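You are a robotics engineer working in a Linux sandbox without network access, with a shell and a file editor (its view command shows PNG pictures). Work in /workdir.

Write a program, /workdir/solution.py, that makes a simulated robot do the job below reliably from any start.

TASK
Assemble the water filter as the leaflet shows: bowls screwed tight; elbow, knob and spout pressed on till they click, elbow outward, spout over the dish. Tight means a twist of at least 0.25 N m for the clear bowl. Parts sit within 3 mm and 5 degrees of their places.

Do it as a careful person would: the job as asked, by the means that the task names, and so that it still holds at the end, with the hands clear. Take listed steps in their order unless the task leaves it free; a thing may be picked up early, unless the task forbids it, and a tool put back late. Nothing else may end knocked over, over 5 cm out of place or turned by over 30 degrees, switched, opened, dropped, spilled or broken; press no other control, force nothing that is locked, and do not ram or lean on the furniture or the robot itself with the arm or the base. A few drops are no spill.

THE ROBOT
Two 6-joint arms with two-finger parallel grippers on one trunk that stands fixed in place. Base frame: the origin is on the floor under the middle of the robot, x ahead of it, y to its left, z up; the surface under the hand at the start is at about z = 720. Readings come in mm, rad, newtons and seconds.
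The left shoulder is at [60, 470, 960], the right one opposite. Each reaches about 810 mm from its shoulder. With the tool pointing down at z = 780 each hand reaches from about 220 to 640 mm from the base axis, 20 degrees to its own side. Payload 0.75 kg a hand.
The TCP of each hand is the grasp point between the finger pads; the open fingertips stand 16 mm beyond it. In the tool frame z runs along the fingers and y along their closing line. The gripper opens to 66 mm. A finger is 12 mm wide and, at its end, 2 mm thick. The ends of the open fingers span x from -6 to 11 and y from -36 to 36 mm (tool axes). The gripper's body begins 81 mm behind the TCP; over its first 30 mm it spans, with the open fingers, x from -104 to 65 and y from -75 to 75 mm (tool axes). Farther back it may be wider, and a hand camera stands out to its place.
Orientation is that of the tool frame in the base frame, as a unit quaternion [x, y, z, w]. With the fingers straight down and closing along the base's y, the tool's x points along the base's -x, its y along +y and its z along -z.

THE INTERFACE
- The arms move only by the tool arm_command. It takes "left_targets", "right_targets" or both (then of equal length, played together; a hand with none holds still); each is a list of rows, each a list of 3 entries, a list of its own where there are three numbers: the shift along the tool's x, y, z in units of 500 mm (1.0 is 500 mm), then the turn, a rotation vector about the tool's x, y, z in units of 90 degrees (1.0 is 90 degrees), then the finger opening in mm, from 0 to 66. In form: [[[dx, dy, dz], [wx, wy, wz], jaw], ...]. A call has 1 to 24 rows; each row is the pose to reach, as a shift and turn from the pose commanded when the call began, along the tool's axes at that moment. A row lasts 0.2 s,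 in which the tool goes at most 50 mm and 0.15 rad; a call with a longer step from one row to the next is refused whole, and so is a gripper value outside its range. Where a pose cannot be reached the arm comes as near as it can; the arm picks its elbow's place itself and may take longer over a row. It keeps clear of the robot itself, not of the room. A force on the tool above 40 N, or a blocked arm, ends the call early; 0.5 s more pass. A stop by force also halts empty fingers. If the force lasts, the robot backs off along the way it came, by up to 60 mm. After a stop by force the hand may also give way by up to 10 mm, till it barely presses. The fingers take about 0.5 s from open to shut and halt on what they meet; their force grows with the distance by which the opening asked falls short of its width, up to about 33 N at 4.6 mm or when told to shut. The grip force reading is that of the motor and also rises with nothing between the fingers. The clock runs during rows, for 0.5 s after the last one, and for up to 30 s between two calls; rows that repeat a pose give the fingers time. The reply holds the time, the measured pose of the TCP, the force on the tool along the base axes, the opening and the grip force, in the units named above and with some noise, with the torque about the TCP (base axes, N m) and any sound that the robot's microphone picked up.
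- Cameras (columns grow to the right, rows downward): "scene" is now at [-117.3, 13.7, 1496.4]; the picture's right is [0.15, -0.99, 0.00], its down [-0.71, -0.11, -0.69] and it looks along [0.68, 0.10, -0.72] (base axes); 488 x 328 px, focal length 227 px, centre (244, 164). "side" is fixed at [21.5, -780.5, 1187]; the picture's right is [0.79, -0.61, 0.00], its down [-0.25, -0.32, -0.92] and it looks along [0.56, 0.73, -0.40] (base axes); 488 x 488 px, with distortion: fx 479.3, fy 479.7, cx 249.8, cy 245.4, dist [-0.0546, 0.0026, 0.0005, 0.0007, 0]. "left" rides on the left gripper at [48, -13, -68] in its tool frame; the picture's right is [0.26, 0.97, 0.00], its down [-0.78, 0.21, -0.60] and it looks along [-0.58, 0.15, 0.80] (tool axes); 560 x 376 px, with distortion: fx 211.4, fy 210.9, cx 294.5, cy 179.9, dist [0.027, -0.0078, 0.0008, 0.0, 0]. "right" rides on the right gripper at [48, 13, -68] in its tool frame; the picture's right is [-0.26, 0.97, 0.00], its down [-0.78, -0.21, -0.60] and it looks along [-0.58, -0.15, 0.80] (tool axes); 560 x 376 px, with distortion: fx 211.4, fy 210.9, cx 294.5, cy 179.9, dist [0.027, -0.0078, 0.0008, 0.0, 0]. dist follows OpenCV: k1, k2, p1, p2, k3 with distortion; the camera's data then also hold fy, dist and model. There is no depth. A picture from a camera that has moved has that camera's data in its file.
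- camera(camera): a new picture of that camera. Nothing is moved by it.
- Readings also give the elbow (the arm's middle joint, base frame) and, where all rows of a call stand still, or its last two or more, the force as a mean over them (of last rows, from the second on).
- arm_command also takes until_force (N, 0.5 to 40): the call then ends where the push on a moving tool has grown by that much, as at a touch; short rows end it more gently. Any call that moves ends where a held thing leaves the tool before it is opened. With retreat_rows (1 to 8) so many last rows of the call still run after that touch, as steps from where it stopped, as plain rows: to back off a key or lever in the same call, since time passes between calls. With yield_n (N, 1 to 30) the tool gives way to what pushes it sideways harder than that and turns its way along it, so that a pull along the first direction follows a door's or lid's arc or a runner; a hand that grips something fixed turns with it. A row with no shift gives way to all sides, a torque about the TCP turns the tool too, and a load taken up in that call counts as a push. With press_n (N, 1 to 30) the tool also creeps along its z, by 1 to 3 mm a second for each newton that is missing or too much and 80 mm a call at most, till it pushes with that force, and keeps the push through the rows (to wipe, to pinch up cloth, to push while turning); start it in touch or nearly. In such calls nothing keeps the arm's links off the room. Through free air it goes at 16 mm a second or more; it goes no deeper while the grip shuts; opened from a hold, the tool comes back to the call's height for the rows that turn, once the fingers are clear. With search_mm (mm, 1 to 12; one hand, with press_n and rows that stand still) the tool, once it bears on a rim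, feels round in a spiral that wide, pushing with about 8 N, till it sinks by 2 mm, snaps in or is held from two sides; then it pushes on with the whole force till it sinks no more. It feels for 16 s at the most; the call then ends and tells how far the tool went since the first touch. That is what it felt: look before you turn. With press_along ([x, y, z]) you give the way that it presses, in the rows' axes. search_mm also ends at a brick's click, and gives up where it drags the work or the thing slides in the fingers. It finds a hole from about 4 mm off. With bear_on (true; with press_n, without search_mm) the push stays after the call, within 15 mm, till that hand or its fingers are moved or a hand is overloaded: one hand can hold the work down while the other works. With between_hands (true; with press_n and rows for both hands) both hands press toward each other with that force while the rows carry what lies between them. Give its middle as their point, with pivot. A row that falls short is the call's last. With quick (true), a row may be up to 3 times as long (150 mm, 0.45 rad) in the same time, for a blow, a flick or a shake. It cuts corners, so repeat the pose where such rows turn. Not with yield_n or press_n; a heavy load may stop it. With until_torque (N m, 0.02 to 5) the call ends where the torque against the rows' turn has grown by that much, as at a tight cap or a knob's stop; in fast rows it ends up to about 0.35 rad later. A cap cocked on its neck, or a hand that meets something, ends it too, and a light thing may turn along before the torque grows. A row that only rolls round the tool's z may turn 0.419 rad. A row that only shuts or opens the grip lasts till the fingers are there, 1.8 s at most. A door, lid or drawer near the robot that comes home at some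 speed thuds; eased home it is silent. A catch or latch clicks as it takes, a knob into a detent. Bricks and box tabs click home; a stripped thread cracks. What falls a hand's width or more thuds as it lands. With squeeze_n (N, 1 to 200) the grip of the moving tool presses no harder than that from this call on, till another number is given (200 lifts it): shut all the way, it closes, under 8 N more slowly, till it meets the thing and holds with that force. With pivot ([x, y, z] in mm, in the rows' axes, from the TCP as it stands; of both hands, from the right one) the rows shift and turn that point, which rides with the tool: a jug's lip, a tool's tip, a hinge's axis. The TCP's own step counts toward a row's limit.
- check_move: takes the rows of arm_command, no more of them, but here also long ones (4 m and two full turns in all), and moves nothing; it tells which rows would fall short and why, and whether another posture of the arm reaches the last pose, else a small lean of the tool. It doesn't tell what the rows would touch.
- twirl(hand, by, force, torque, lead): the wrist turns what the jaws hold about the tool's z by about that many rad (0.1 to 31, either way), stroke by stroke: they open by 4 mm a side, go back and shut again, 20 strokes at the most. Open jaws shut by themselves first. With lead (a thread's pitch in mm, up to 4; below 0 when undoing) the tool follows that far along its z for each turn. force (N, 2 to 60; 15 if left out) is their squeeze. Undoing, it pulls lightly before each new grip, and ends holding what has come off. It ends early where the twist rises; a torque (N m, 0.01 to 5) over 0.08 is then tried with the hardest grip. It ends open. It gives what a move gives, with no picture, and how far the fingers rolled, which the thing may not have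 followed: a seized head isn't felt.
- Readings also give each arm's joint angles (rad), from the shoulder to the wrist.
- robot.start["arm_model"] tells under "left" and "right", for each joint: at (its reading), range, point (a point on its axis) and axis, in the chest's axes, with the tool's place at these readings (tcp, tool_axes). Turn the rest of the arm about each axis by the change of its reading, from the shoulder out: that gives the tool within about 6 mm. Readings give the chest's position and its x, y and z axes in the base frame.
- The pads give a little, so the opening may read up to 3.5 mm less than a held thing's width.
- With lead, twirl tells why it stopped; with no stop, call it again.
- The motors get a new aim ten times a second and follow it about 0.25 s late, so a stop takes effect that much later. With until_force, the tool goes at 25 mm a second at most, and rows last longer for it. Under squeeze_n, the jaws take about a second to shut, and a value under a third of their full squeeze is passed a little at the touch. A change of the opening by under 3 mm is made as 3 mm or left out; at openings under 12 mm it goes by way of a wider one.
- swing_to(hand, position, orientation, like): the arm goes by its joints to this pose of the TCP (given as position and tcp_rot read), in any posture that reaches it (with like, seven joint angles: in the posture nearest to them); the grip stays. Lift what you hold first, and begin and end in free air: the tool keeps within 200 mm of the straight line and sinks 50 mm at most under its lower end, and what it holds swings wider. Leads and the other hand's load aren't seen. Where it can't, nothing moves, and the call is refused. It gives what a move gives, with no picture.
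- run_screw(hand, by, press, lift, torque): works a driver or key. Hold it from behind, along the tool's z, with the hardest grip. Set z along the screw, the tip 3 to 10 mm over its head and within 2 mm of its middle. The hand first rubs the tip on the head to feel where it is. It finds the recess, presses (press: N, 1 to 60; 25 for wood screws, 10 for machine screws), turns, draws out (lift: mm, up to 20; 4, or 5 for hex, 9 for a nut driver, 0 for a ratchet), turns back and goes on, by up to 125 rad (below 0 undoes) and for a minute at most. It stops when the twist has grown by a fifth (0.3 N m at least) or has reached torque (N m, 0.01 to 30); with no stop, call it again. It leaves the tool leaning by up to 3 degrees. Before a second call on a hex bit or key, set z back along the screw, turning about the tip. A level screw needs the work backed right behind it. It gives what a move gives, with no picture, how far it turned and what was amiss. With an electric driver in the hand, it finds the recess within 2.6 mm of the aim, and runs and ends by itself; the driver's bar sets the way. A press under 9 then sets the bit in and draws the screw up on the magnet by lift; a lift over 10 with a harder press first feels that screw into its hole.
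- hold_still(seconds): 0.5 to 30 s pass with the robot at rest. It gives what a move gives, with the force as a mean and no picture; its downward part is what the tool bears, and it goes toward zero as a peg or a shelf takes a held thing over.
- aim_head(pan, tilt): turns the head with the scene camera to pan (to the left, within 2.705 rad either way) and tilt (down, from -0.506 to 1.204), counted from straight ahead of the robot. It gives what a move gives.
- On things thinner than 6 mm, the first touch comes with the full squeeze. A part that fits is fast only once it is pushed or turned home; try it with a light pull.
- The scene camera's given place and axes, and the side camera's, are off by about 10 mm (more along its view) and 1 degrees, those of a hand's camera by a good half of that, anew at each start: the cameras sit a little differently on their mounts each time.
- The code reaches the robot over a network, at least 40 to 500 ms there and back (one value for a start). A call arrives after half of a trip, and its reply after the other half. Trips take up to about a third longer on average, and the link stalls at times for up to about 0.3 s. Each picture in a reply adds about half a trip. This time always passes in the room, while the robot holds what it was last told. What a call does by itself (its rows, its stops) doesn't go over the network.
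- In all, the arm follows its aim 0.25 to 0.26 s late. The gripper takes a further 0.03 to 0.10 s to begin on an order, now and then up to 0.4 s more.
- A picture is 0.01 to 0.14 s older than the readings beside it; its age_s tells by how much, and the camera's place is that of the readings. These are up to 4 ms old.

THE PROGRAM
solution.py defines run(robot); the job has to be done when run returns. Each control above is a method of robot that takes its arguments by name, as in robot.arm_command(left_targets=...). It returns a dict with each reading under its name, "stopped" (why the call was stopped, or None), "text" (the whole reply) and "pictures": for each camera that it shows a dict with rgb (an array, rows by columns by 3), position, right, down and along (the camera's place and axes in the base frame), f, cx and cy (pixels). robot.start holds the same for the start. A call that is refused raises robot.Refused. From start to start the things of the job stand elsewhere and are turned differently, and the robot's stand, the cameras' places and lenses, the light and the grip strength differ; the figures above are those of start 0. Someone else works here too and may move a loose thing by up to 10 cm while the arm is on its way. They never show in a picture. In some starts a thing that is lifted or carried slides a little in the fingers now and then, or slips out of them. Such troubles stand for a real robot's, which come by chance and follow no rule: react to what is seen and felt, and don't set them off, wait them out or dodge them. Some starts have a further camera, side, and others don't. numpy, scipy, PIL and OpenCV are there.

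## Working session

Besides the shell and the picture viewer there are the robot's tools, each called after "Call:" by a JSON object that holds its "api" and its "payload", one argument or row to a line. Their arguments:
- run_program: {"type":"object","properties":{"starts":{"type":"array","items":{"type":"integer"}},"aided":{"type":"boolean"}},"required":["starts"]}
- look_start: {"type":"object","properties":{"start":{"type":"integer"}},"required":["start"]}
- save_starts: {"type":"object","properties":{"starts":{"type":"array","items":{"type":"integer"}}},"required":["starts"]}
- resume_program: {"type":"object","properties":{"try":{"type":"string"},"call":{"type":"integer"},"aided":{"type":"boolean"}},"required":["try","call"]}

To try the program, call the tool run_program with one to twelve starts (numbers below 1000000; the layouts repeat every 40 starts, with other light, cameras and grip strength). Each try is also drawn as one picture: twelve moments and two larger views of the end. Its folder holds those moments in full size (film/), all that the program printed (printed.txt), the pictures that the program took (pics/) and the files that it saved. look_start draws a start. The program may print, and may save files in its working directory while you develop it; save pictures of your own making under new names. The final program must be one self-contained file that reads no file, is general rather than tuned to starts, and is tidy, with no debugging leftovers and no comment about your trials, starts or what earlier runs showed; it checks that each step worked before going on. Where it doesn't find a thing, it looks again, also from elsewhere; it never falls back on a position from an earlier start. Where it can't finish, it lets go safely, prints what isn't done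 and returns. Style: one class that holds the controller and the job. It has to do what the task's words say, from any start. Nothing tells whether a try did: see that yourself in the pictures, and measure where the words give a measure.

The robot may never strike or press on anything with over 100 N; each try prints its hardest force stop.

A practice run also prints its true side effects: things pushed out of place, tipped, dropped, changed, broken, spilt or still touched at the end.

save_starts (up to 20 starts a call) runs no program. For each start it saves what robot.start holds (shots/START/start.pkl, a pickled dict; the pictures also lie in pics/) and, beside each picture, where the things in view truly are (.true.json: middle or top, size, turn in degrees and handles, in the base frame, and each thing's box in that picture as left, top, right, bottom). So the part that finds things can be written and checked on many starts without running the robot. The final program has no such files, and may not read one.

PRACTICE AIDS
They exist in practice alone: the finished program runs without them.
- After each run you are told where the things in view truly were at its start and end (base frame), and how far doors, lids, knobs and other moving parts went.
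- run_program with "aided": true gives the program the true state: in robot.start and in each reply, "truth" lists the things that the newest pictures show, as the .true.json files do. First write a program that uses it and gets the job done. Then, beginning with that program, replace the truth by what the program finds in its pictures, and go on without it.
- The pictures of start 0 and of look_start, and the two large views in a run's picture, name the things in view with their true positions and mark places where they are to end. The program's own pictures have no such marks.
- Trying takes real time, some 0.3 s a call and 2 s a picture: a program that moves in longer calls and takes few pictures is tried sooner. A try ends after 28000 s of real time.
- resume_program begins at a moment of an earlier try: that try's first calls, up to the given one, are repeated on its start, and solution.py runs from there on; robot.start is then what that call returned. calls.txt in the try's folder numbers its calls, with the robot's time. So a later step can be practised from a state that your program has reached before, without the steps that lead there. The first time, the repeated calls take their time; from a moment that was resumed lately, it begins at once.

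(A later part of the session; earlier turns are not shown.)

```bash
cd /workdir && cat dev/src/a_geo.py dev/src/b_vis.py
```

```text
"""Assembles the water filter with two soft arms and the cameras on their hands.

Lengths are in mm and angles in rad. A pose is a 4 x 4 matrix in the robot's base frame.
"""
from contextlib import suppress
from functools import lru_cache
from itertools import permutations, product
from types import SimpleNamespace as NS

import cv2
import numpy as np
from scipy.sparse.csgraph import dijkstra
from scipy.spatial.transform import Rotation

cv2.setNumThreads(1)
X, Y, Z = np.eye(3)
TABLE = 720.0


# ---------------------------------------------------------------- geometry

def dot(a, b):
    return np.einsum('...i,...i', a, b)


def norm(v):
    return np.sqrt(dot(v, v))


def unit(v):
    v = np.asarray(v, float)
    return v / np.maximum(norm(v), 1e-9)[..., None]


def cross(a, b):
    return a[..., [1, 2, 0]] * b[..., [2, 0, 1]] - a[..., [2, 0, 1]] * b[..., [1, 2, 0]]


def shift(p):
    """The pose, or the poses, that shift by p."""
    p = np.asarray(p, float)
    T = np.tile(np.eye(4), p.shape[:-1] + (1, 1))
    T[..., :3, 3] = p
    return T


def spin(axis, angle):
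    """The pose, or the poses, that turn about axis 0, 1 or 2."""
    T = np.tile(np.eye(4), np.shape(angle) + (1, 1))
    i, j = (axis + 1) % 3, (axis + 2) % 3
    T[..., i, i] = T[..., j, j] = np.cos(angle)
    T[..., j, i] = np.sin(angle)
    T[..., i, j] = -T[..., j, i]
    return T


def frame(origin, z, x):
    """The pose with this origin and z axis whose x axis comes nearest to x."""
    z = unit(z)
    y = unit(cross(z, np.asarray(x, float)))
    T = shift(origin + 0 * y)
    T[..., :3, :3] = np.stack(np.broadcast_arrays(cross(y, z), y, z), -1)
    return T


def inv(T):
    back = shift(-np.einsum('...ji,...j', T[..., :3, :3], T[..., :3, 3]))
    back[..., :3, :3] = np.swapaxes(T[..., :3, :3], -1, -2)
    return back


def carry(T, points):
    """Points of a frame, seen from outside of it."""
    origin = T[..., :3, 3] if np.ndim(points) == 1 else T[..., None, :3, 3]
    return np.asarray(points, float) @ np.swapaxes(T[..., :3, :3], -1, -2) + origin


def twist(x):
    """The pose of a shift and a rotation vector."""
    T = shift(x[..., :3])
    T[..., :3, :3] = Rotation.from_rotvec(x[..., 3:]).as_matrix()
    return T


def untwist(T):
    return np.concatenate([T[..., :3, 3], Rotation.from_matrix(T[..., :3, :3]).as_rotvec()], -1)


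def angle(a, b):
    return np.arccos(np.clip(dot(unit(a), unit(b)), -1, 1))


def yaw_of(T):
    return np.arctan2(T[1, 0], T[0, 0])


def belief(mm, degrees, axes=np.eye(4)):
    """The information matrix of a pose that is known this well along and about some axes, given in its frame."""
    spread = np.r_[np.broadcast_to(mm, 3), np.radians(np.broadcast_to(degrees, 3))]
    J = untwist(inv(axes) @ twist(1e-4 * np.eye(6)) @ axes) * 1e4 / spread
    return J @ J.T


def mesh(*ranges):
    """All combinations of the given values, one flat array for each range."""
    return [a.ravel() for a in np.meshgrid(*ranges, indexing='ij')]


# ---------------------------------------------------------------- the arms

SIDES = dict(left=1, right=-1)
LINKS = ((2, (0, 0, 0)), (1, (59.6, 0, 300)), (1, (0, 0, 300)), (2, (0, 0, 0)), (1, (0, 0, 0)), (2, (0, 0, 199.75)))
LOW = np.array([-2.0, -1.7, 0.5, -2.9, 0.25, -2.95])
HIGH = np.array([2.0, 1.2, 2.75, 2.9, 2.12, 2.95])
# How far each joint trails its aim: by itself, for each N m of weight, and the same two against its motion.
LAG = np.array([[0, 0, 5.5, 0], [6.5, -3.6, 7, 0.8], [0, -3.2, 5.5, 0], [0, 0, 1.5, 0], [-1.5, 0, 1.5, 0], [0, 0, 3, 0]]) * 1e-3
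GIVE = np.array([5.7, 5.7, 4.5, 15, 15, 30]) * 1e-3  # How far each joint gives for each N m.
ERROR_SPREAD = np.r_[8, 8, 8, np.radians([1.5, 2, 2, 4, 4, 4]), 0.7, 0.7, 0.7, np.radians([0.3, 0.3, 0.3])]


def links(root, q):
    """The frames at the far end of each link, for joint angles q."""
    T, frames = shift(root), []
    for j, (axis, length) in enumerate(LINKS):
        T = T @ spin(axis, q[..., j]) @ shift(length)
        frames.append(T)
    return frames


def joints_for(root, T):
    """The joint angles that give the tool poses T. Out of reach, the elbow comes out straight."""
    wrist = T[..., :3, 3] - T[..., :3, 2] * LINKS[5][1][2] - root
    (offset, _, upper), lower = LINKS[1][1], LINKS[2][1][2]
    kink, upper = np.arctan2(offset, upper), np.hypot(offset, upper)
    waist = np.arctan2(wrist[..., 1], wrist[..., 0])
    bend = np.arccos(np.clip((dot(wrist, wrist) - upper ** 2 - lower ** 2) / (2 * upper * lower), -1, 1))
    shoulder = angle(wrist, Z) - np.arctan2(lower * np.sin(bend), upper + lower * np.cos(bend)) - kink
    M = spin(1, -shoulder - bend - kink) @ spin(2, -waist) @ T
    return np.stack([waist, shoulder, bend + kink, np.arctan2(M[..., 1, 2], M[..., 0, 2]),
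                     np.arccos(np.clip(M[..., 2, 2], -1, 1)), np.arctan2(M[..., 2, 1], -M[..., 2, 0])], -1)


def leverage(q, point):
    """The torque on each joint for each N that pushes up at a point of the tool."""
    frames = links(np.zeros(3), q)
    pivots = np.array([np.zeros(3)] + [T[:3, 3] for T in frames[:-1]])
    return cross(np.array([T[:3, axis] for T, (axis, _) in zip(frames, LINKS)]), carry(frames[-1], point) - pivots)[:, 2] / 1000


def lag_terms(q, trend):
    """What each joint's lag depends on: the torque of the arm's weight and which way it last went."""
    frames = links(np.zeros(3), q)
    F = [T[..., :3, 3] for T in frames]
    masses = ((0.8, F[1] / 2), (0.7, (F[1] + F[2]) / 2), (0.9, 0.45 * F[5] + 0.55 * F[2]))
    torque = np.stack([sum(dot(frames[j][..., :3, LINKS[j][0]], cross(centre - F[min(j - 1, 2) if j else 0], -9.81e-3 * mass * Z))
                           for mass, centre in masses[max(0, min(j - 1, 2)):]) for j in range(6)], -1)
    return np.stack(np.broadcast_arrays(1.0, torque, trend, trend * np.abs(torque)), -1)


def pointing(place, heading, tilt, roll=0.0):
    """A tool pose that leans by tilt from straight down toward heading, the camera behind it."""
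    return shift(place) @ spin(2, heading) @ spin(1, np.pi - tilt) @ spin(2, roll)


# ---------------------------------------------------------------- seeing

# Log brightness, red over green, blue over green, and the spreads of brightness and hue.
COLOURS = dict(white=(0.6, 0, 0, 0.4, 0.15), shade=(-0.1, 0, 0, 0.4, 0.15), grey=(0.25, 0, 0.02, 0.6, 0.14),
               black=(-1.3, -0.05, 0, 0.5, 0.18), slate=(-0.8, -0.04, 0.04, 0.45, 0.15), chrome=(0.1, 0, 0, 1.5, 0.14),
               blue=(-0.3, -0.55, 0.5, 0.7, 0.28), red=(-0.25, 0.98, -0.1, 0.6, 0.33), orange=(-0.4, 0.5, -0.5, 0.6, 0.25),
               green=(-0.45, -0.8, -0.5, 0.6, 0.28), brass=(-0.2, 0.25, -0.9, 0.6, 0.35), wood=(-0.25, 0.35, -0.42, 0.6, 0.2),
               table=(-0.15, -0.235, -0.2, 0.5, 0.12), glass=(-0.45, -0.26, -0.11, 0.3, 0.08), finger=(-1.5, 0, 0, 0.6, 0.3))
NAMES = list(COLOURS)
TONES = np.array(list(COLOURS.values()), np.float32)
BLUR = 0.3  # Pixels by which an outline looks drawn in.


def tone(rgb):
    log = np.log(rgb + 0.08)
    return np.stack([np.log(rgb.mean(-1) + 0.02), log[..., 0] - log[..., 1], log[..., 2] - log[..., 1]], -1)


def likeness(tones, known):
    """How like a known colour the tones are, from 0 to 1."""
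    d = tones - known[..., :3]
    d = (d[..., 0] / known[..., 3]) ** 2 + (d[..., 1] ** 2 + d[..., 2] ** 2) / known[..., 4] ** 2
    return 1 / (1 + 0.5 * d + 0.25 * d * d)


def shape(rounds=(), boxes=(), tubes=(), lines=(), step=3.0):
    """The edges and solids of a thing, as short pieces of rounded creases between two faces.

    rounds: foot, axis, length, radius, bore, bevel, colours of side, end and bore, and letters
    for what shows (side, foot, top; in capitals, the bore's rim). boxes: corners, bevel, colour.
    tubes: points, radius, colour. lines: ends, outward direction, number of pieces, colour.
    """
    rows, solids = [], []

    def add(points, tangent, face_a, face_b, radius, colour_a, colour_b):
        rest = np.tile([radius, NAMES.index(colour_a), NAMES.index(colour_b)], (len(points), 1))
        rows.append(np.hstack([points] + [np.broadcast_to(v, points.shape) for v in (tangent, face_a, face_b)] + [rest]))

    def along(length):
        count = max(1, round(length / step))
        return (np.arange(count)[:, None] + 0.5) / count

    for foot, axis, length, radius, bore, bevel, colours, shows in rounds:
        side, end, inner = (colours.split() * 3)[:3]
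        foot, axis = np.array(foot, float), unit(axis)
        turn = 2 * np.pi * along(max(2 * np.pi * radius, 12 * step))
        across = unit(cross(axis, X if abs(axis[0]) < 0.9 else Y))
        out = np.cos(turn) * across + np.sin(turn) * cross(axis, across)
        solids.append(np.r_[foot, axis, length, radius, bore])
        if 's' in shows:
            add(foot + axis * length * along(length), axis, 0, 0, radius, side, side)
        for letter, centre, up in (('f', foot, -axis), ('t', foot + axis * length, axis)):
            if letter in shows:
                add(centre - up * bevel + out * (radius - bevel), cross(axis, out), up, out, bevel, end, side)
            if letter.upper() in shows:
                add(centre + out * bore, cross(axis, out), up, -out, 0, end, inner)
    for low, high, bevel, colour in boxes:
        low, size = np.add(low, bevel), np.subtract(high, low) - 2 * bevel
        for i, s, t in zip(*mesh(range(3), (0, 1), (0, 1))):
            e, f, g = np.roll(np.eye(3), -i, 0)
            if i == 2 or (t, s)[i]:
                add(low + size * (s * f + t * g + e * along(size[i] / 2)), e, f * (2 * s - 1), g * (2 * t - 1), bevel, colour, colour)
    for points, radius, colour in tubes:
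            add(a + (b - a) * along(norm(b - a)), unit(b - a), 0, 0, radius, colour, colour)
            solids.append(np.r_[a, unit(b - a), norm(b - a), radius, 0])
    for a, b, out, count, colour in lines:
        add(a + (b - a) * along(count * step), unit(b - a), out, out, 0, colour, colour)
    A = np.concatenate(rows)
    return NS(points=A[:, :3], tangent=A[:, 3:6], face_a=A[:, 6:9], face_b=A[:, 9:12], radius=A[:, 12:13],
              colour_a=A[:, 13].astype(int), colour_b=A[:, 14].astype(int), solids=np.reshape(solids, (-1, 9)),
              boxes=[(np.add(low, 0.4 * bevel), np.subtract(high, 0.4 * bevel)) for low, high, bevel, _ in boxes])


def hidden(form, eye, points, grow=-0.3):
    """Which points the solids of a shape hide from the eye."""
    ray, far = unit(points - eye), norm(points - eye)[:, None] - 0.7
    foot, axis, (length, radius, bore) = form.solids[:, :3], form.solids[:, 3:6], form.solids[:, 6:].T
    start = eye - foot
    start_z, ray_z = dot(start, axis), ray @ axis.T + 1e-9
    slope = np.maximum(1 - ray_z ** 2, 1e-9)
    middle, miss = (ray_z * start_z - ray @ start.T) / slope, dot(start, start) - start_z ** 2
    wall, hole = (np.sqrt(np.maximum(middle ** 2 - (miss - r * r) / slope, 0))
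                  for r in (radius + grow, np.maximum(bore - grow, 0) * (bore > 0)))
    ends = np.array([-grow - start_z, length + grow - start_z])[:, None] / ray_z
    enter = np.maximum(np.maximum(ends.min(0), middle - wall), 0)
    leave = np.minimum(np.minimum(ends.max(0), middle + wall), far)
    hollow = np.maximum(np.minimum(leave, middle + hole) - np.maximum(enter, middle - hole), 0)
    covered = (leave - enter - hollow > 0.05).any(1)
    for low, high in form.boxes:
        ends = np.array([low - grow - eye, high + grow - eye])[:, None] / (ray + 1e-9)
        covered |= np.minimum(ends.max(0).min(1), far[:, 0]) > np.maximum(ends.min(0).max(1), 0)
    return covered


def contour(form, eye, keep=None):
    """The outlines and the borders between colours that a shape shows to the eye."""
    view = eye - form.points
    view -= form.tangent * dot(view, form.tangent)[:, None]
    sine, view = np.minimum(form.radius / (norm(view)[:, None] + 1e-9), 1), unit(view)
    aside, count = cross(form.tangent, view) * np.sqrt(1 - sine ** 2), len(view)
    normal = np.concatenate([sine * view + aside, sine * view - aside, unit(form.face_a + form.face_b)])
    source, facing_a, facing_b = np.arange(3 * count) % count, dot(view, form.face_a), dot(view, form.face_b)
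    points = form.points[source] + normal * form.radius[source]
    out = np.concatenate([normal[:2 * count], form.face_b - form.face_a])
    colour = np.concatenate([np.where(facing_a > 0, form.colour_a, form.colour_b)] * 2 + [form.colour_a])
    if keep is None:
        shown = (dot(normal, form.face_a[source]) >= 0) & (dot(normal, form.face_b[source]) >= 0)
        shown[2 * count:] = (facing_a > 0.1) & (facing_b > 0.1) & (form.colour_a != form.colour_b)
        keep = np.flatnonzero(shown)
        keep = keep[~hidden(form, eye, points[keep])]
    return NS(points=points[keep], tangent=form.tangent[source[keep]], out=out[keep], colour=colour[keep], keep=keep)


def table_colour(rgb):
    """The mean colour of the green table in a picture, which serves as white balance."""
    pixels = rgb[::3, ::3].reshape(-1, 3).astype(np.float32) + 1
    red, blue = np.log(pixels[:, [0, 2]] / pixels[:, 1:2]).T
    green = (red + blue < -0.33) & (red < -0.1) & (red > -0.7) & (blue < -0.05) & (pixels[:, 1] > 45)
    return np.median(pixels[green], 0) if green.mean() > 0.02 else None


def camera_pose(picture):
    return frame(np.array(picture['position'], float), picture['along'], picture['right'])


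def make_view(picture, table):
    """A picture in balanced colours, with its lens and its camera's pose as the robot gives it."""
    rgb = cv2.GaussianBlur(picture['rgb'].astype(np.float32), (0, 0), 0.6) * np.float32([0.77, 1, 0.8] / table)
    return NS(rgb=rgb, focal=np.array([picture['f'], picture.get('fy', picture['f'])]),
              centre=np.array([picture['cx'], picture['cy']]) - 0.5, dist=picture.get('dist', np.zeros(5)),
              pose=camera_pose(picture), free=np.ones(rgb.shape[:2], np.uint8))


def project(view, points):
    """The pixels of points in the camera's frame."""
    depth = np.maximum(points[..., 2], 1.0)
    x, y = points[..., 0] / depth, points[..., 1] / depth
    r, (k1, k2, p1, p2, k3) = np.minimum(x * x + y * y, 4), view.dist
    gain = 1 + r * (k1 + r * (k2 + r * k3))
    return np.stack([x * gain + 2 * p1 * x * y + p2 * (r + 2 * x * x),
                     y * gain + 2 * p2 * x * y + p1 * (r + 2 * y * y)], -1) * view.focal + view.centre


def sample(image, pixels):
    pixels = pixels.astype(np.float32)
    values = cv2.remap(image, pixels.reshape(-1, *pixels.shape[-2:]), None, cv2.INTER_LINEAR)
    return values.reshape(pixels.shape[:-1] + image.shape[2:])


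def find_edges(view, form, T, reach, others=()):
    """Seeks a shape's edges within reach pixels. T and the poses of others are in the camera's frame."""
    lines = contour(form, inv(T)[:3, 3])
    points, turn = carry(T, lines.points), T[:3, :3].T
    pixels = project(view, points)
    tangent, out = (project(view, points + 0.1 * v @ turn) - pixels for v in (lines.tangent, lines.out))
    normal = unit(tangent[:, ::-1] * [1, -1])
    normal *= np.sign(dot(normal, out))[:, None]
    seen = (points[:, 2] > 15) & (pixels > 3).all(1) & (pixels < np.array(view.free.shape[::-1]) - 4).all(1)
    if seen.any():
        seen &= sample(view.free, pixels) > 0
    for other, pose in others:
        seen[seen] = ~hidden(other, inv(pose)[:3, 3], carry(inv(pose), points[seen]), 1.0)
    edges = NS(points=lines.points[seen], normal=normal[seen], at=pixels[seen], keep=lines.keep[seen],
               colour=lines.colour[seen], size=10 * norm(tangent[seen]), weight=np.zeros(seen.sum()))
    if not seen.any():
        return edges
    steps = np.arange(-reach - 2, reach + 3.0)
    probes = edges.at[:, None] + steps[:, None] * edges.normal[:, None]
    rgb, free = sample(view.rgb, probes), sample(view.free, probes) > 0
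    like, slope = likeness(tone(rgb), TONES[edges.colour][:, None]), norm(rgb[:, 2:] - rgb[:, :-2])
    before, here, after = slope[:, :-2], slope[:, 1:-1], slope[:, 2:]
    leaves_colour = np.maximum(like[:, :-4], like[:, 1:-3]) - np.minimum(like[:, 4:], like[:, 3:-1])
    mirrors = edges.colour[:, None] == NAMES.index('chrome')
    score = np.clip(3 * leaves_colour, 0.3 * mirrors, 1) * np.minimum(here / 0.25, 1)
    score *= (here >= before) & (here > after) & free[:, :-4] & free[:, 4:]
    best = np.arange(len(score)), np.argmax(score * np.exp(-0.5 * (steps[2:-2] / (0.7 * reach + 0.5)) ** 2), 1)
    fine = 0.5 * (before - after)[best] / np.minimum((before - 2 * here + after)[best], -1e-6)
    edges.weight = score[best] * (score[best] > 0.1)
    edges.at = edges.at + (steps[2:-2][best[1]] + (fine + BLUR) * (edges.weight > 0))[:, None] * edges.normal
    return edges


def misses(view, edges, T):
    """How many pixels each edge is missed by, and how a twist of the shape changes that."""
    points = carry(T, edges.points)
    pixels = project(view, points + 0.01 * np.r_[np.zeros((1, 3)), T[:3, :3].T][:, None])
    slope = 100 * dot(edges.normal, pixels[1:] - pixels[0]).T
    return dot(edges.normal, edges.at - pixels[0]), np.c_[slope, cross(edges.points, slope)]


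def fit(views, form, guess, known, reaches=(12, 8, 5, 3, 2), others=(), start=None):
    """Moves a shape till its edges lie on those in the views. known is the information on the guess."""
    T, eyes = guess if start is None else start, [inv(view.pose) for view in views]
    for reach in reaches:
        found = [find_edges(view, form, eye @ T, reach, [(f, eye @ pose) for f, pose in others])
                 for view, eye in zip(views, eyes)]
        trust = np.concatenate([edges.weight * np.minimum(edges.size / 1.5, 1) for edges in found])
        if (trust > 0).sum() < 6:
            return NS(pose=T, share=0.0, count=0, merit=-np.inf, info=0 * known, edges=found)
        for scale in (0.6, 0.3, 0.25):
            miss, J = map(np.concatenate, zip(*(misses(v, e, eye @ T) for v, e, eye in zip(views, found, eyes))))
            weighted = J.T * trust / ((1 + (miss / (scale * reach)) ** 2) * (0.7 + 0.15 * reach)) ** 2
            T = T @ twist(np.linalg.solve(weighted @ J + known, weighted @ miss - known @ untwist(inv(guess) @ T)))
    hit = (trust > 0) & (np.abs(miss) < 1.2)
    return NS(pose=T, share=hit.mean(), count=int(hit.sum()), merit=3 * hit.sum() - 2 * len(hit), info=weighted @ J, edges=found)


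def finger_lines(width, depth):
    """For each finger its outer edge and its pad's far edge, at these depths behind the tip."""
    depth = np.asarray(depth, float)[:, None]
    outer = [8.2, width / 2 + 2.08, 16] + depth * [0.203, 0.435, -1]
    pad = [-1.5, width / 2 - 0.07, 16] + depth * [-0.363, 0.101, -1]
    return [(side, outer * [1, side, 1], pad * [1, side, 1]) for side in (1, -1)]


def finger_shape(width):
    lines = []
    for side, outer, pad in finger_lines(width, (0, 2, 45, 55)):
        lines += [(outer[1], outer[2], X, 30, 'finger'), (pad[1], pad[3], -side * Y, 30, 'finger'),
                  (pad[0] + 6.7 * X, pad[0] + 1.7 * X, Z, 10, 'finger')]
    return shape(lines=lines)


def mask_fingers(view, mount, width):
    for side, outer, pad in finger_lines(width, np.linspace(0, 56, 5)):
        knuckle = [(x, side * (width / 2 + y), z) for x, z in ((22, -40), (30, -49), (26, -58), (20, -72), (-30, -85)) for y in (8, 25)]
        for points in (np.r_[outer, pad, outer[:1] - 2 * X], np.r_[knuckle, pad[-1:]]):
            hull = cv2.convexHull(project(view, carry(inv(mount), points)).round().astype(np.int32))
            cv2.fillConvexPoly(view.free, hull, 0)
            cv2.polylines(view.free, [hull], True, 0, 3)


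# ---------------------------------------------------------------- the table as a chart

CELL, MARGIN = 4.0, 70


def chart(views, low=(100, -760), high=(940, 720)):
    """Cells on the table, and for each how far the views agree on a colour at some height over it."""
    cells = np.stack(np.meshgrid(*map(np.arange, low, high, (CELL, CELL)), indexing='ij'), -1).astype(np.float32)

    @lru_cache(3)
    def layer(height):
        seen = []
        for view in views:
            local = carry(inv(view.pose), np.dstack([cells, np.full(cells.shape[:2], TABLE + height)])).astype(np.float32)
            pixels, far = project(view, local), norm(local)
            weight = sample(view.free, pixels) * (local[..., 2] > 0.45 * far) * (400 / np.maximum(far, 250)) ** 3
            seen.append((weight > 0.03, weight[weight > 0.03], tone(sample(view.rgb, pixels)[weight > 0.03])))
        return seen

    @lru_cache(None)
    def agreement(colour, height):
        total, count = np.zeros((2,) + cells.shape[:2], np.float32)
        for where, weight, tones in layer(height):
            total[where] += weight * likeness(tones, TONES[NAMES.index(colour)])
            count[where] += weight
        return np.pad(total / (count + 0.02), MARGIN)

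    return NS(cells=cells, agreement=agreement)


def table_top(table):
    """The outline of the green table top on a chart."""
    green = table.agreement('table', 0)[MARGIN:-MARGIN, MARGIN:-MARGIN] > 0.45
    green = cv2.morphologyEx(green.astype(np.uint8), cv2.MORPH_OPEN, np.ones((9, 9), np.uint8))
    return cv2.boxPoints(cv2.minAreaRect(table.cells[green > 0]))


def inside(outline, places):
    """How far places lie within a rectangle."""
    inward = unit(np.roll(outline, -1, 0) - outline)
    return dot(places[..., None, :2] - outline, inward).min(-1)


def match(table, kind, rest, yaws, count, outline=None):
    """The poses, with their scores, at which a thing's probes (colour, weight, points) best find their colours.

    Each eighth of a turn gives its own best places, so that a thing's look-alike turns are all tried.
    """
    rows, columns = table.cells.shape[:2]
    rest, scores = shift(-carry(rest, kind.middle) * [1, 1, 0]) @ rest, np.zeros((len(yaws), rows, columns), np.float32)
    spots = [(2 * round(z / 2) if z < 12 else 6 * round(z / 6), x, y, colour, weight / len(points))
             for colour, weight, points in kind.probes for x, y, z in carry(rest, points)]
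    for height, x, y, colour, weight in sorted(spots):
        seen = weight * table.agreement(colour, max(height, 0))
        for score, (i, j) in zip(scores, (carry(spin(2, yaws), [x, y, 0])[:, :2] / CELL + MARGIN).round().astype(int)):
            score += seen[i:i + rows, j:j + columns]
    if outline is not None:
        scores *= inside(outline, table.cells) > 5
    found = []
    for sector in np.array_split(np.arange(len(yaws)), min(8, len(yaws))):
        score, yaw = scores[sector].max(0), yaws[sector][scores[sector].argmax(0)]
        peaks = np.argwhere((score == cv2.dilate(score, np.ones((11, 11), np.uint8))) & (score > 0.15))
        for i, j in peaks[np.argsort(-score[tuple(peaks.T)])[:count]]:
            found.append((score[i, j], shift([*table.cells[i, j], TABLE]) @ spin(2, yaw[i, j]) @ rest))
    return found


def best_of(found, count):
    return sorted(found, key=lambda entry: -entry[0])[:count]


def visibility(view, points):
    """The share of the points that lie in the free part of a view."""
    local = carry(inv(view.pose), points)
    return np.mean(sample(view.free, project(view, local)) * (local[:, 2] > 0.45 * norm(local)))
```

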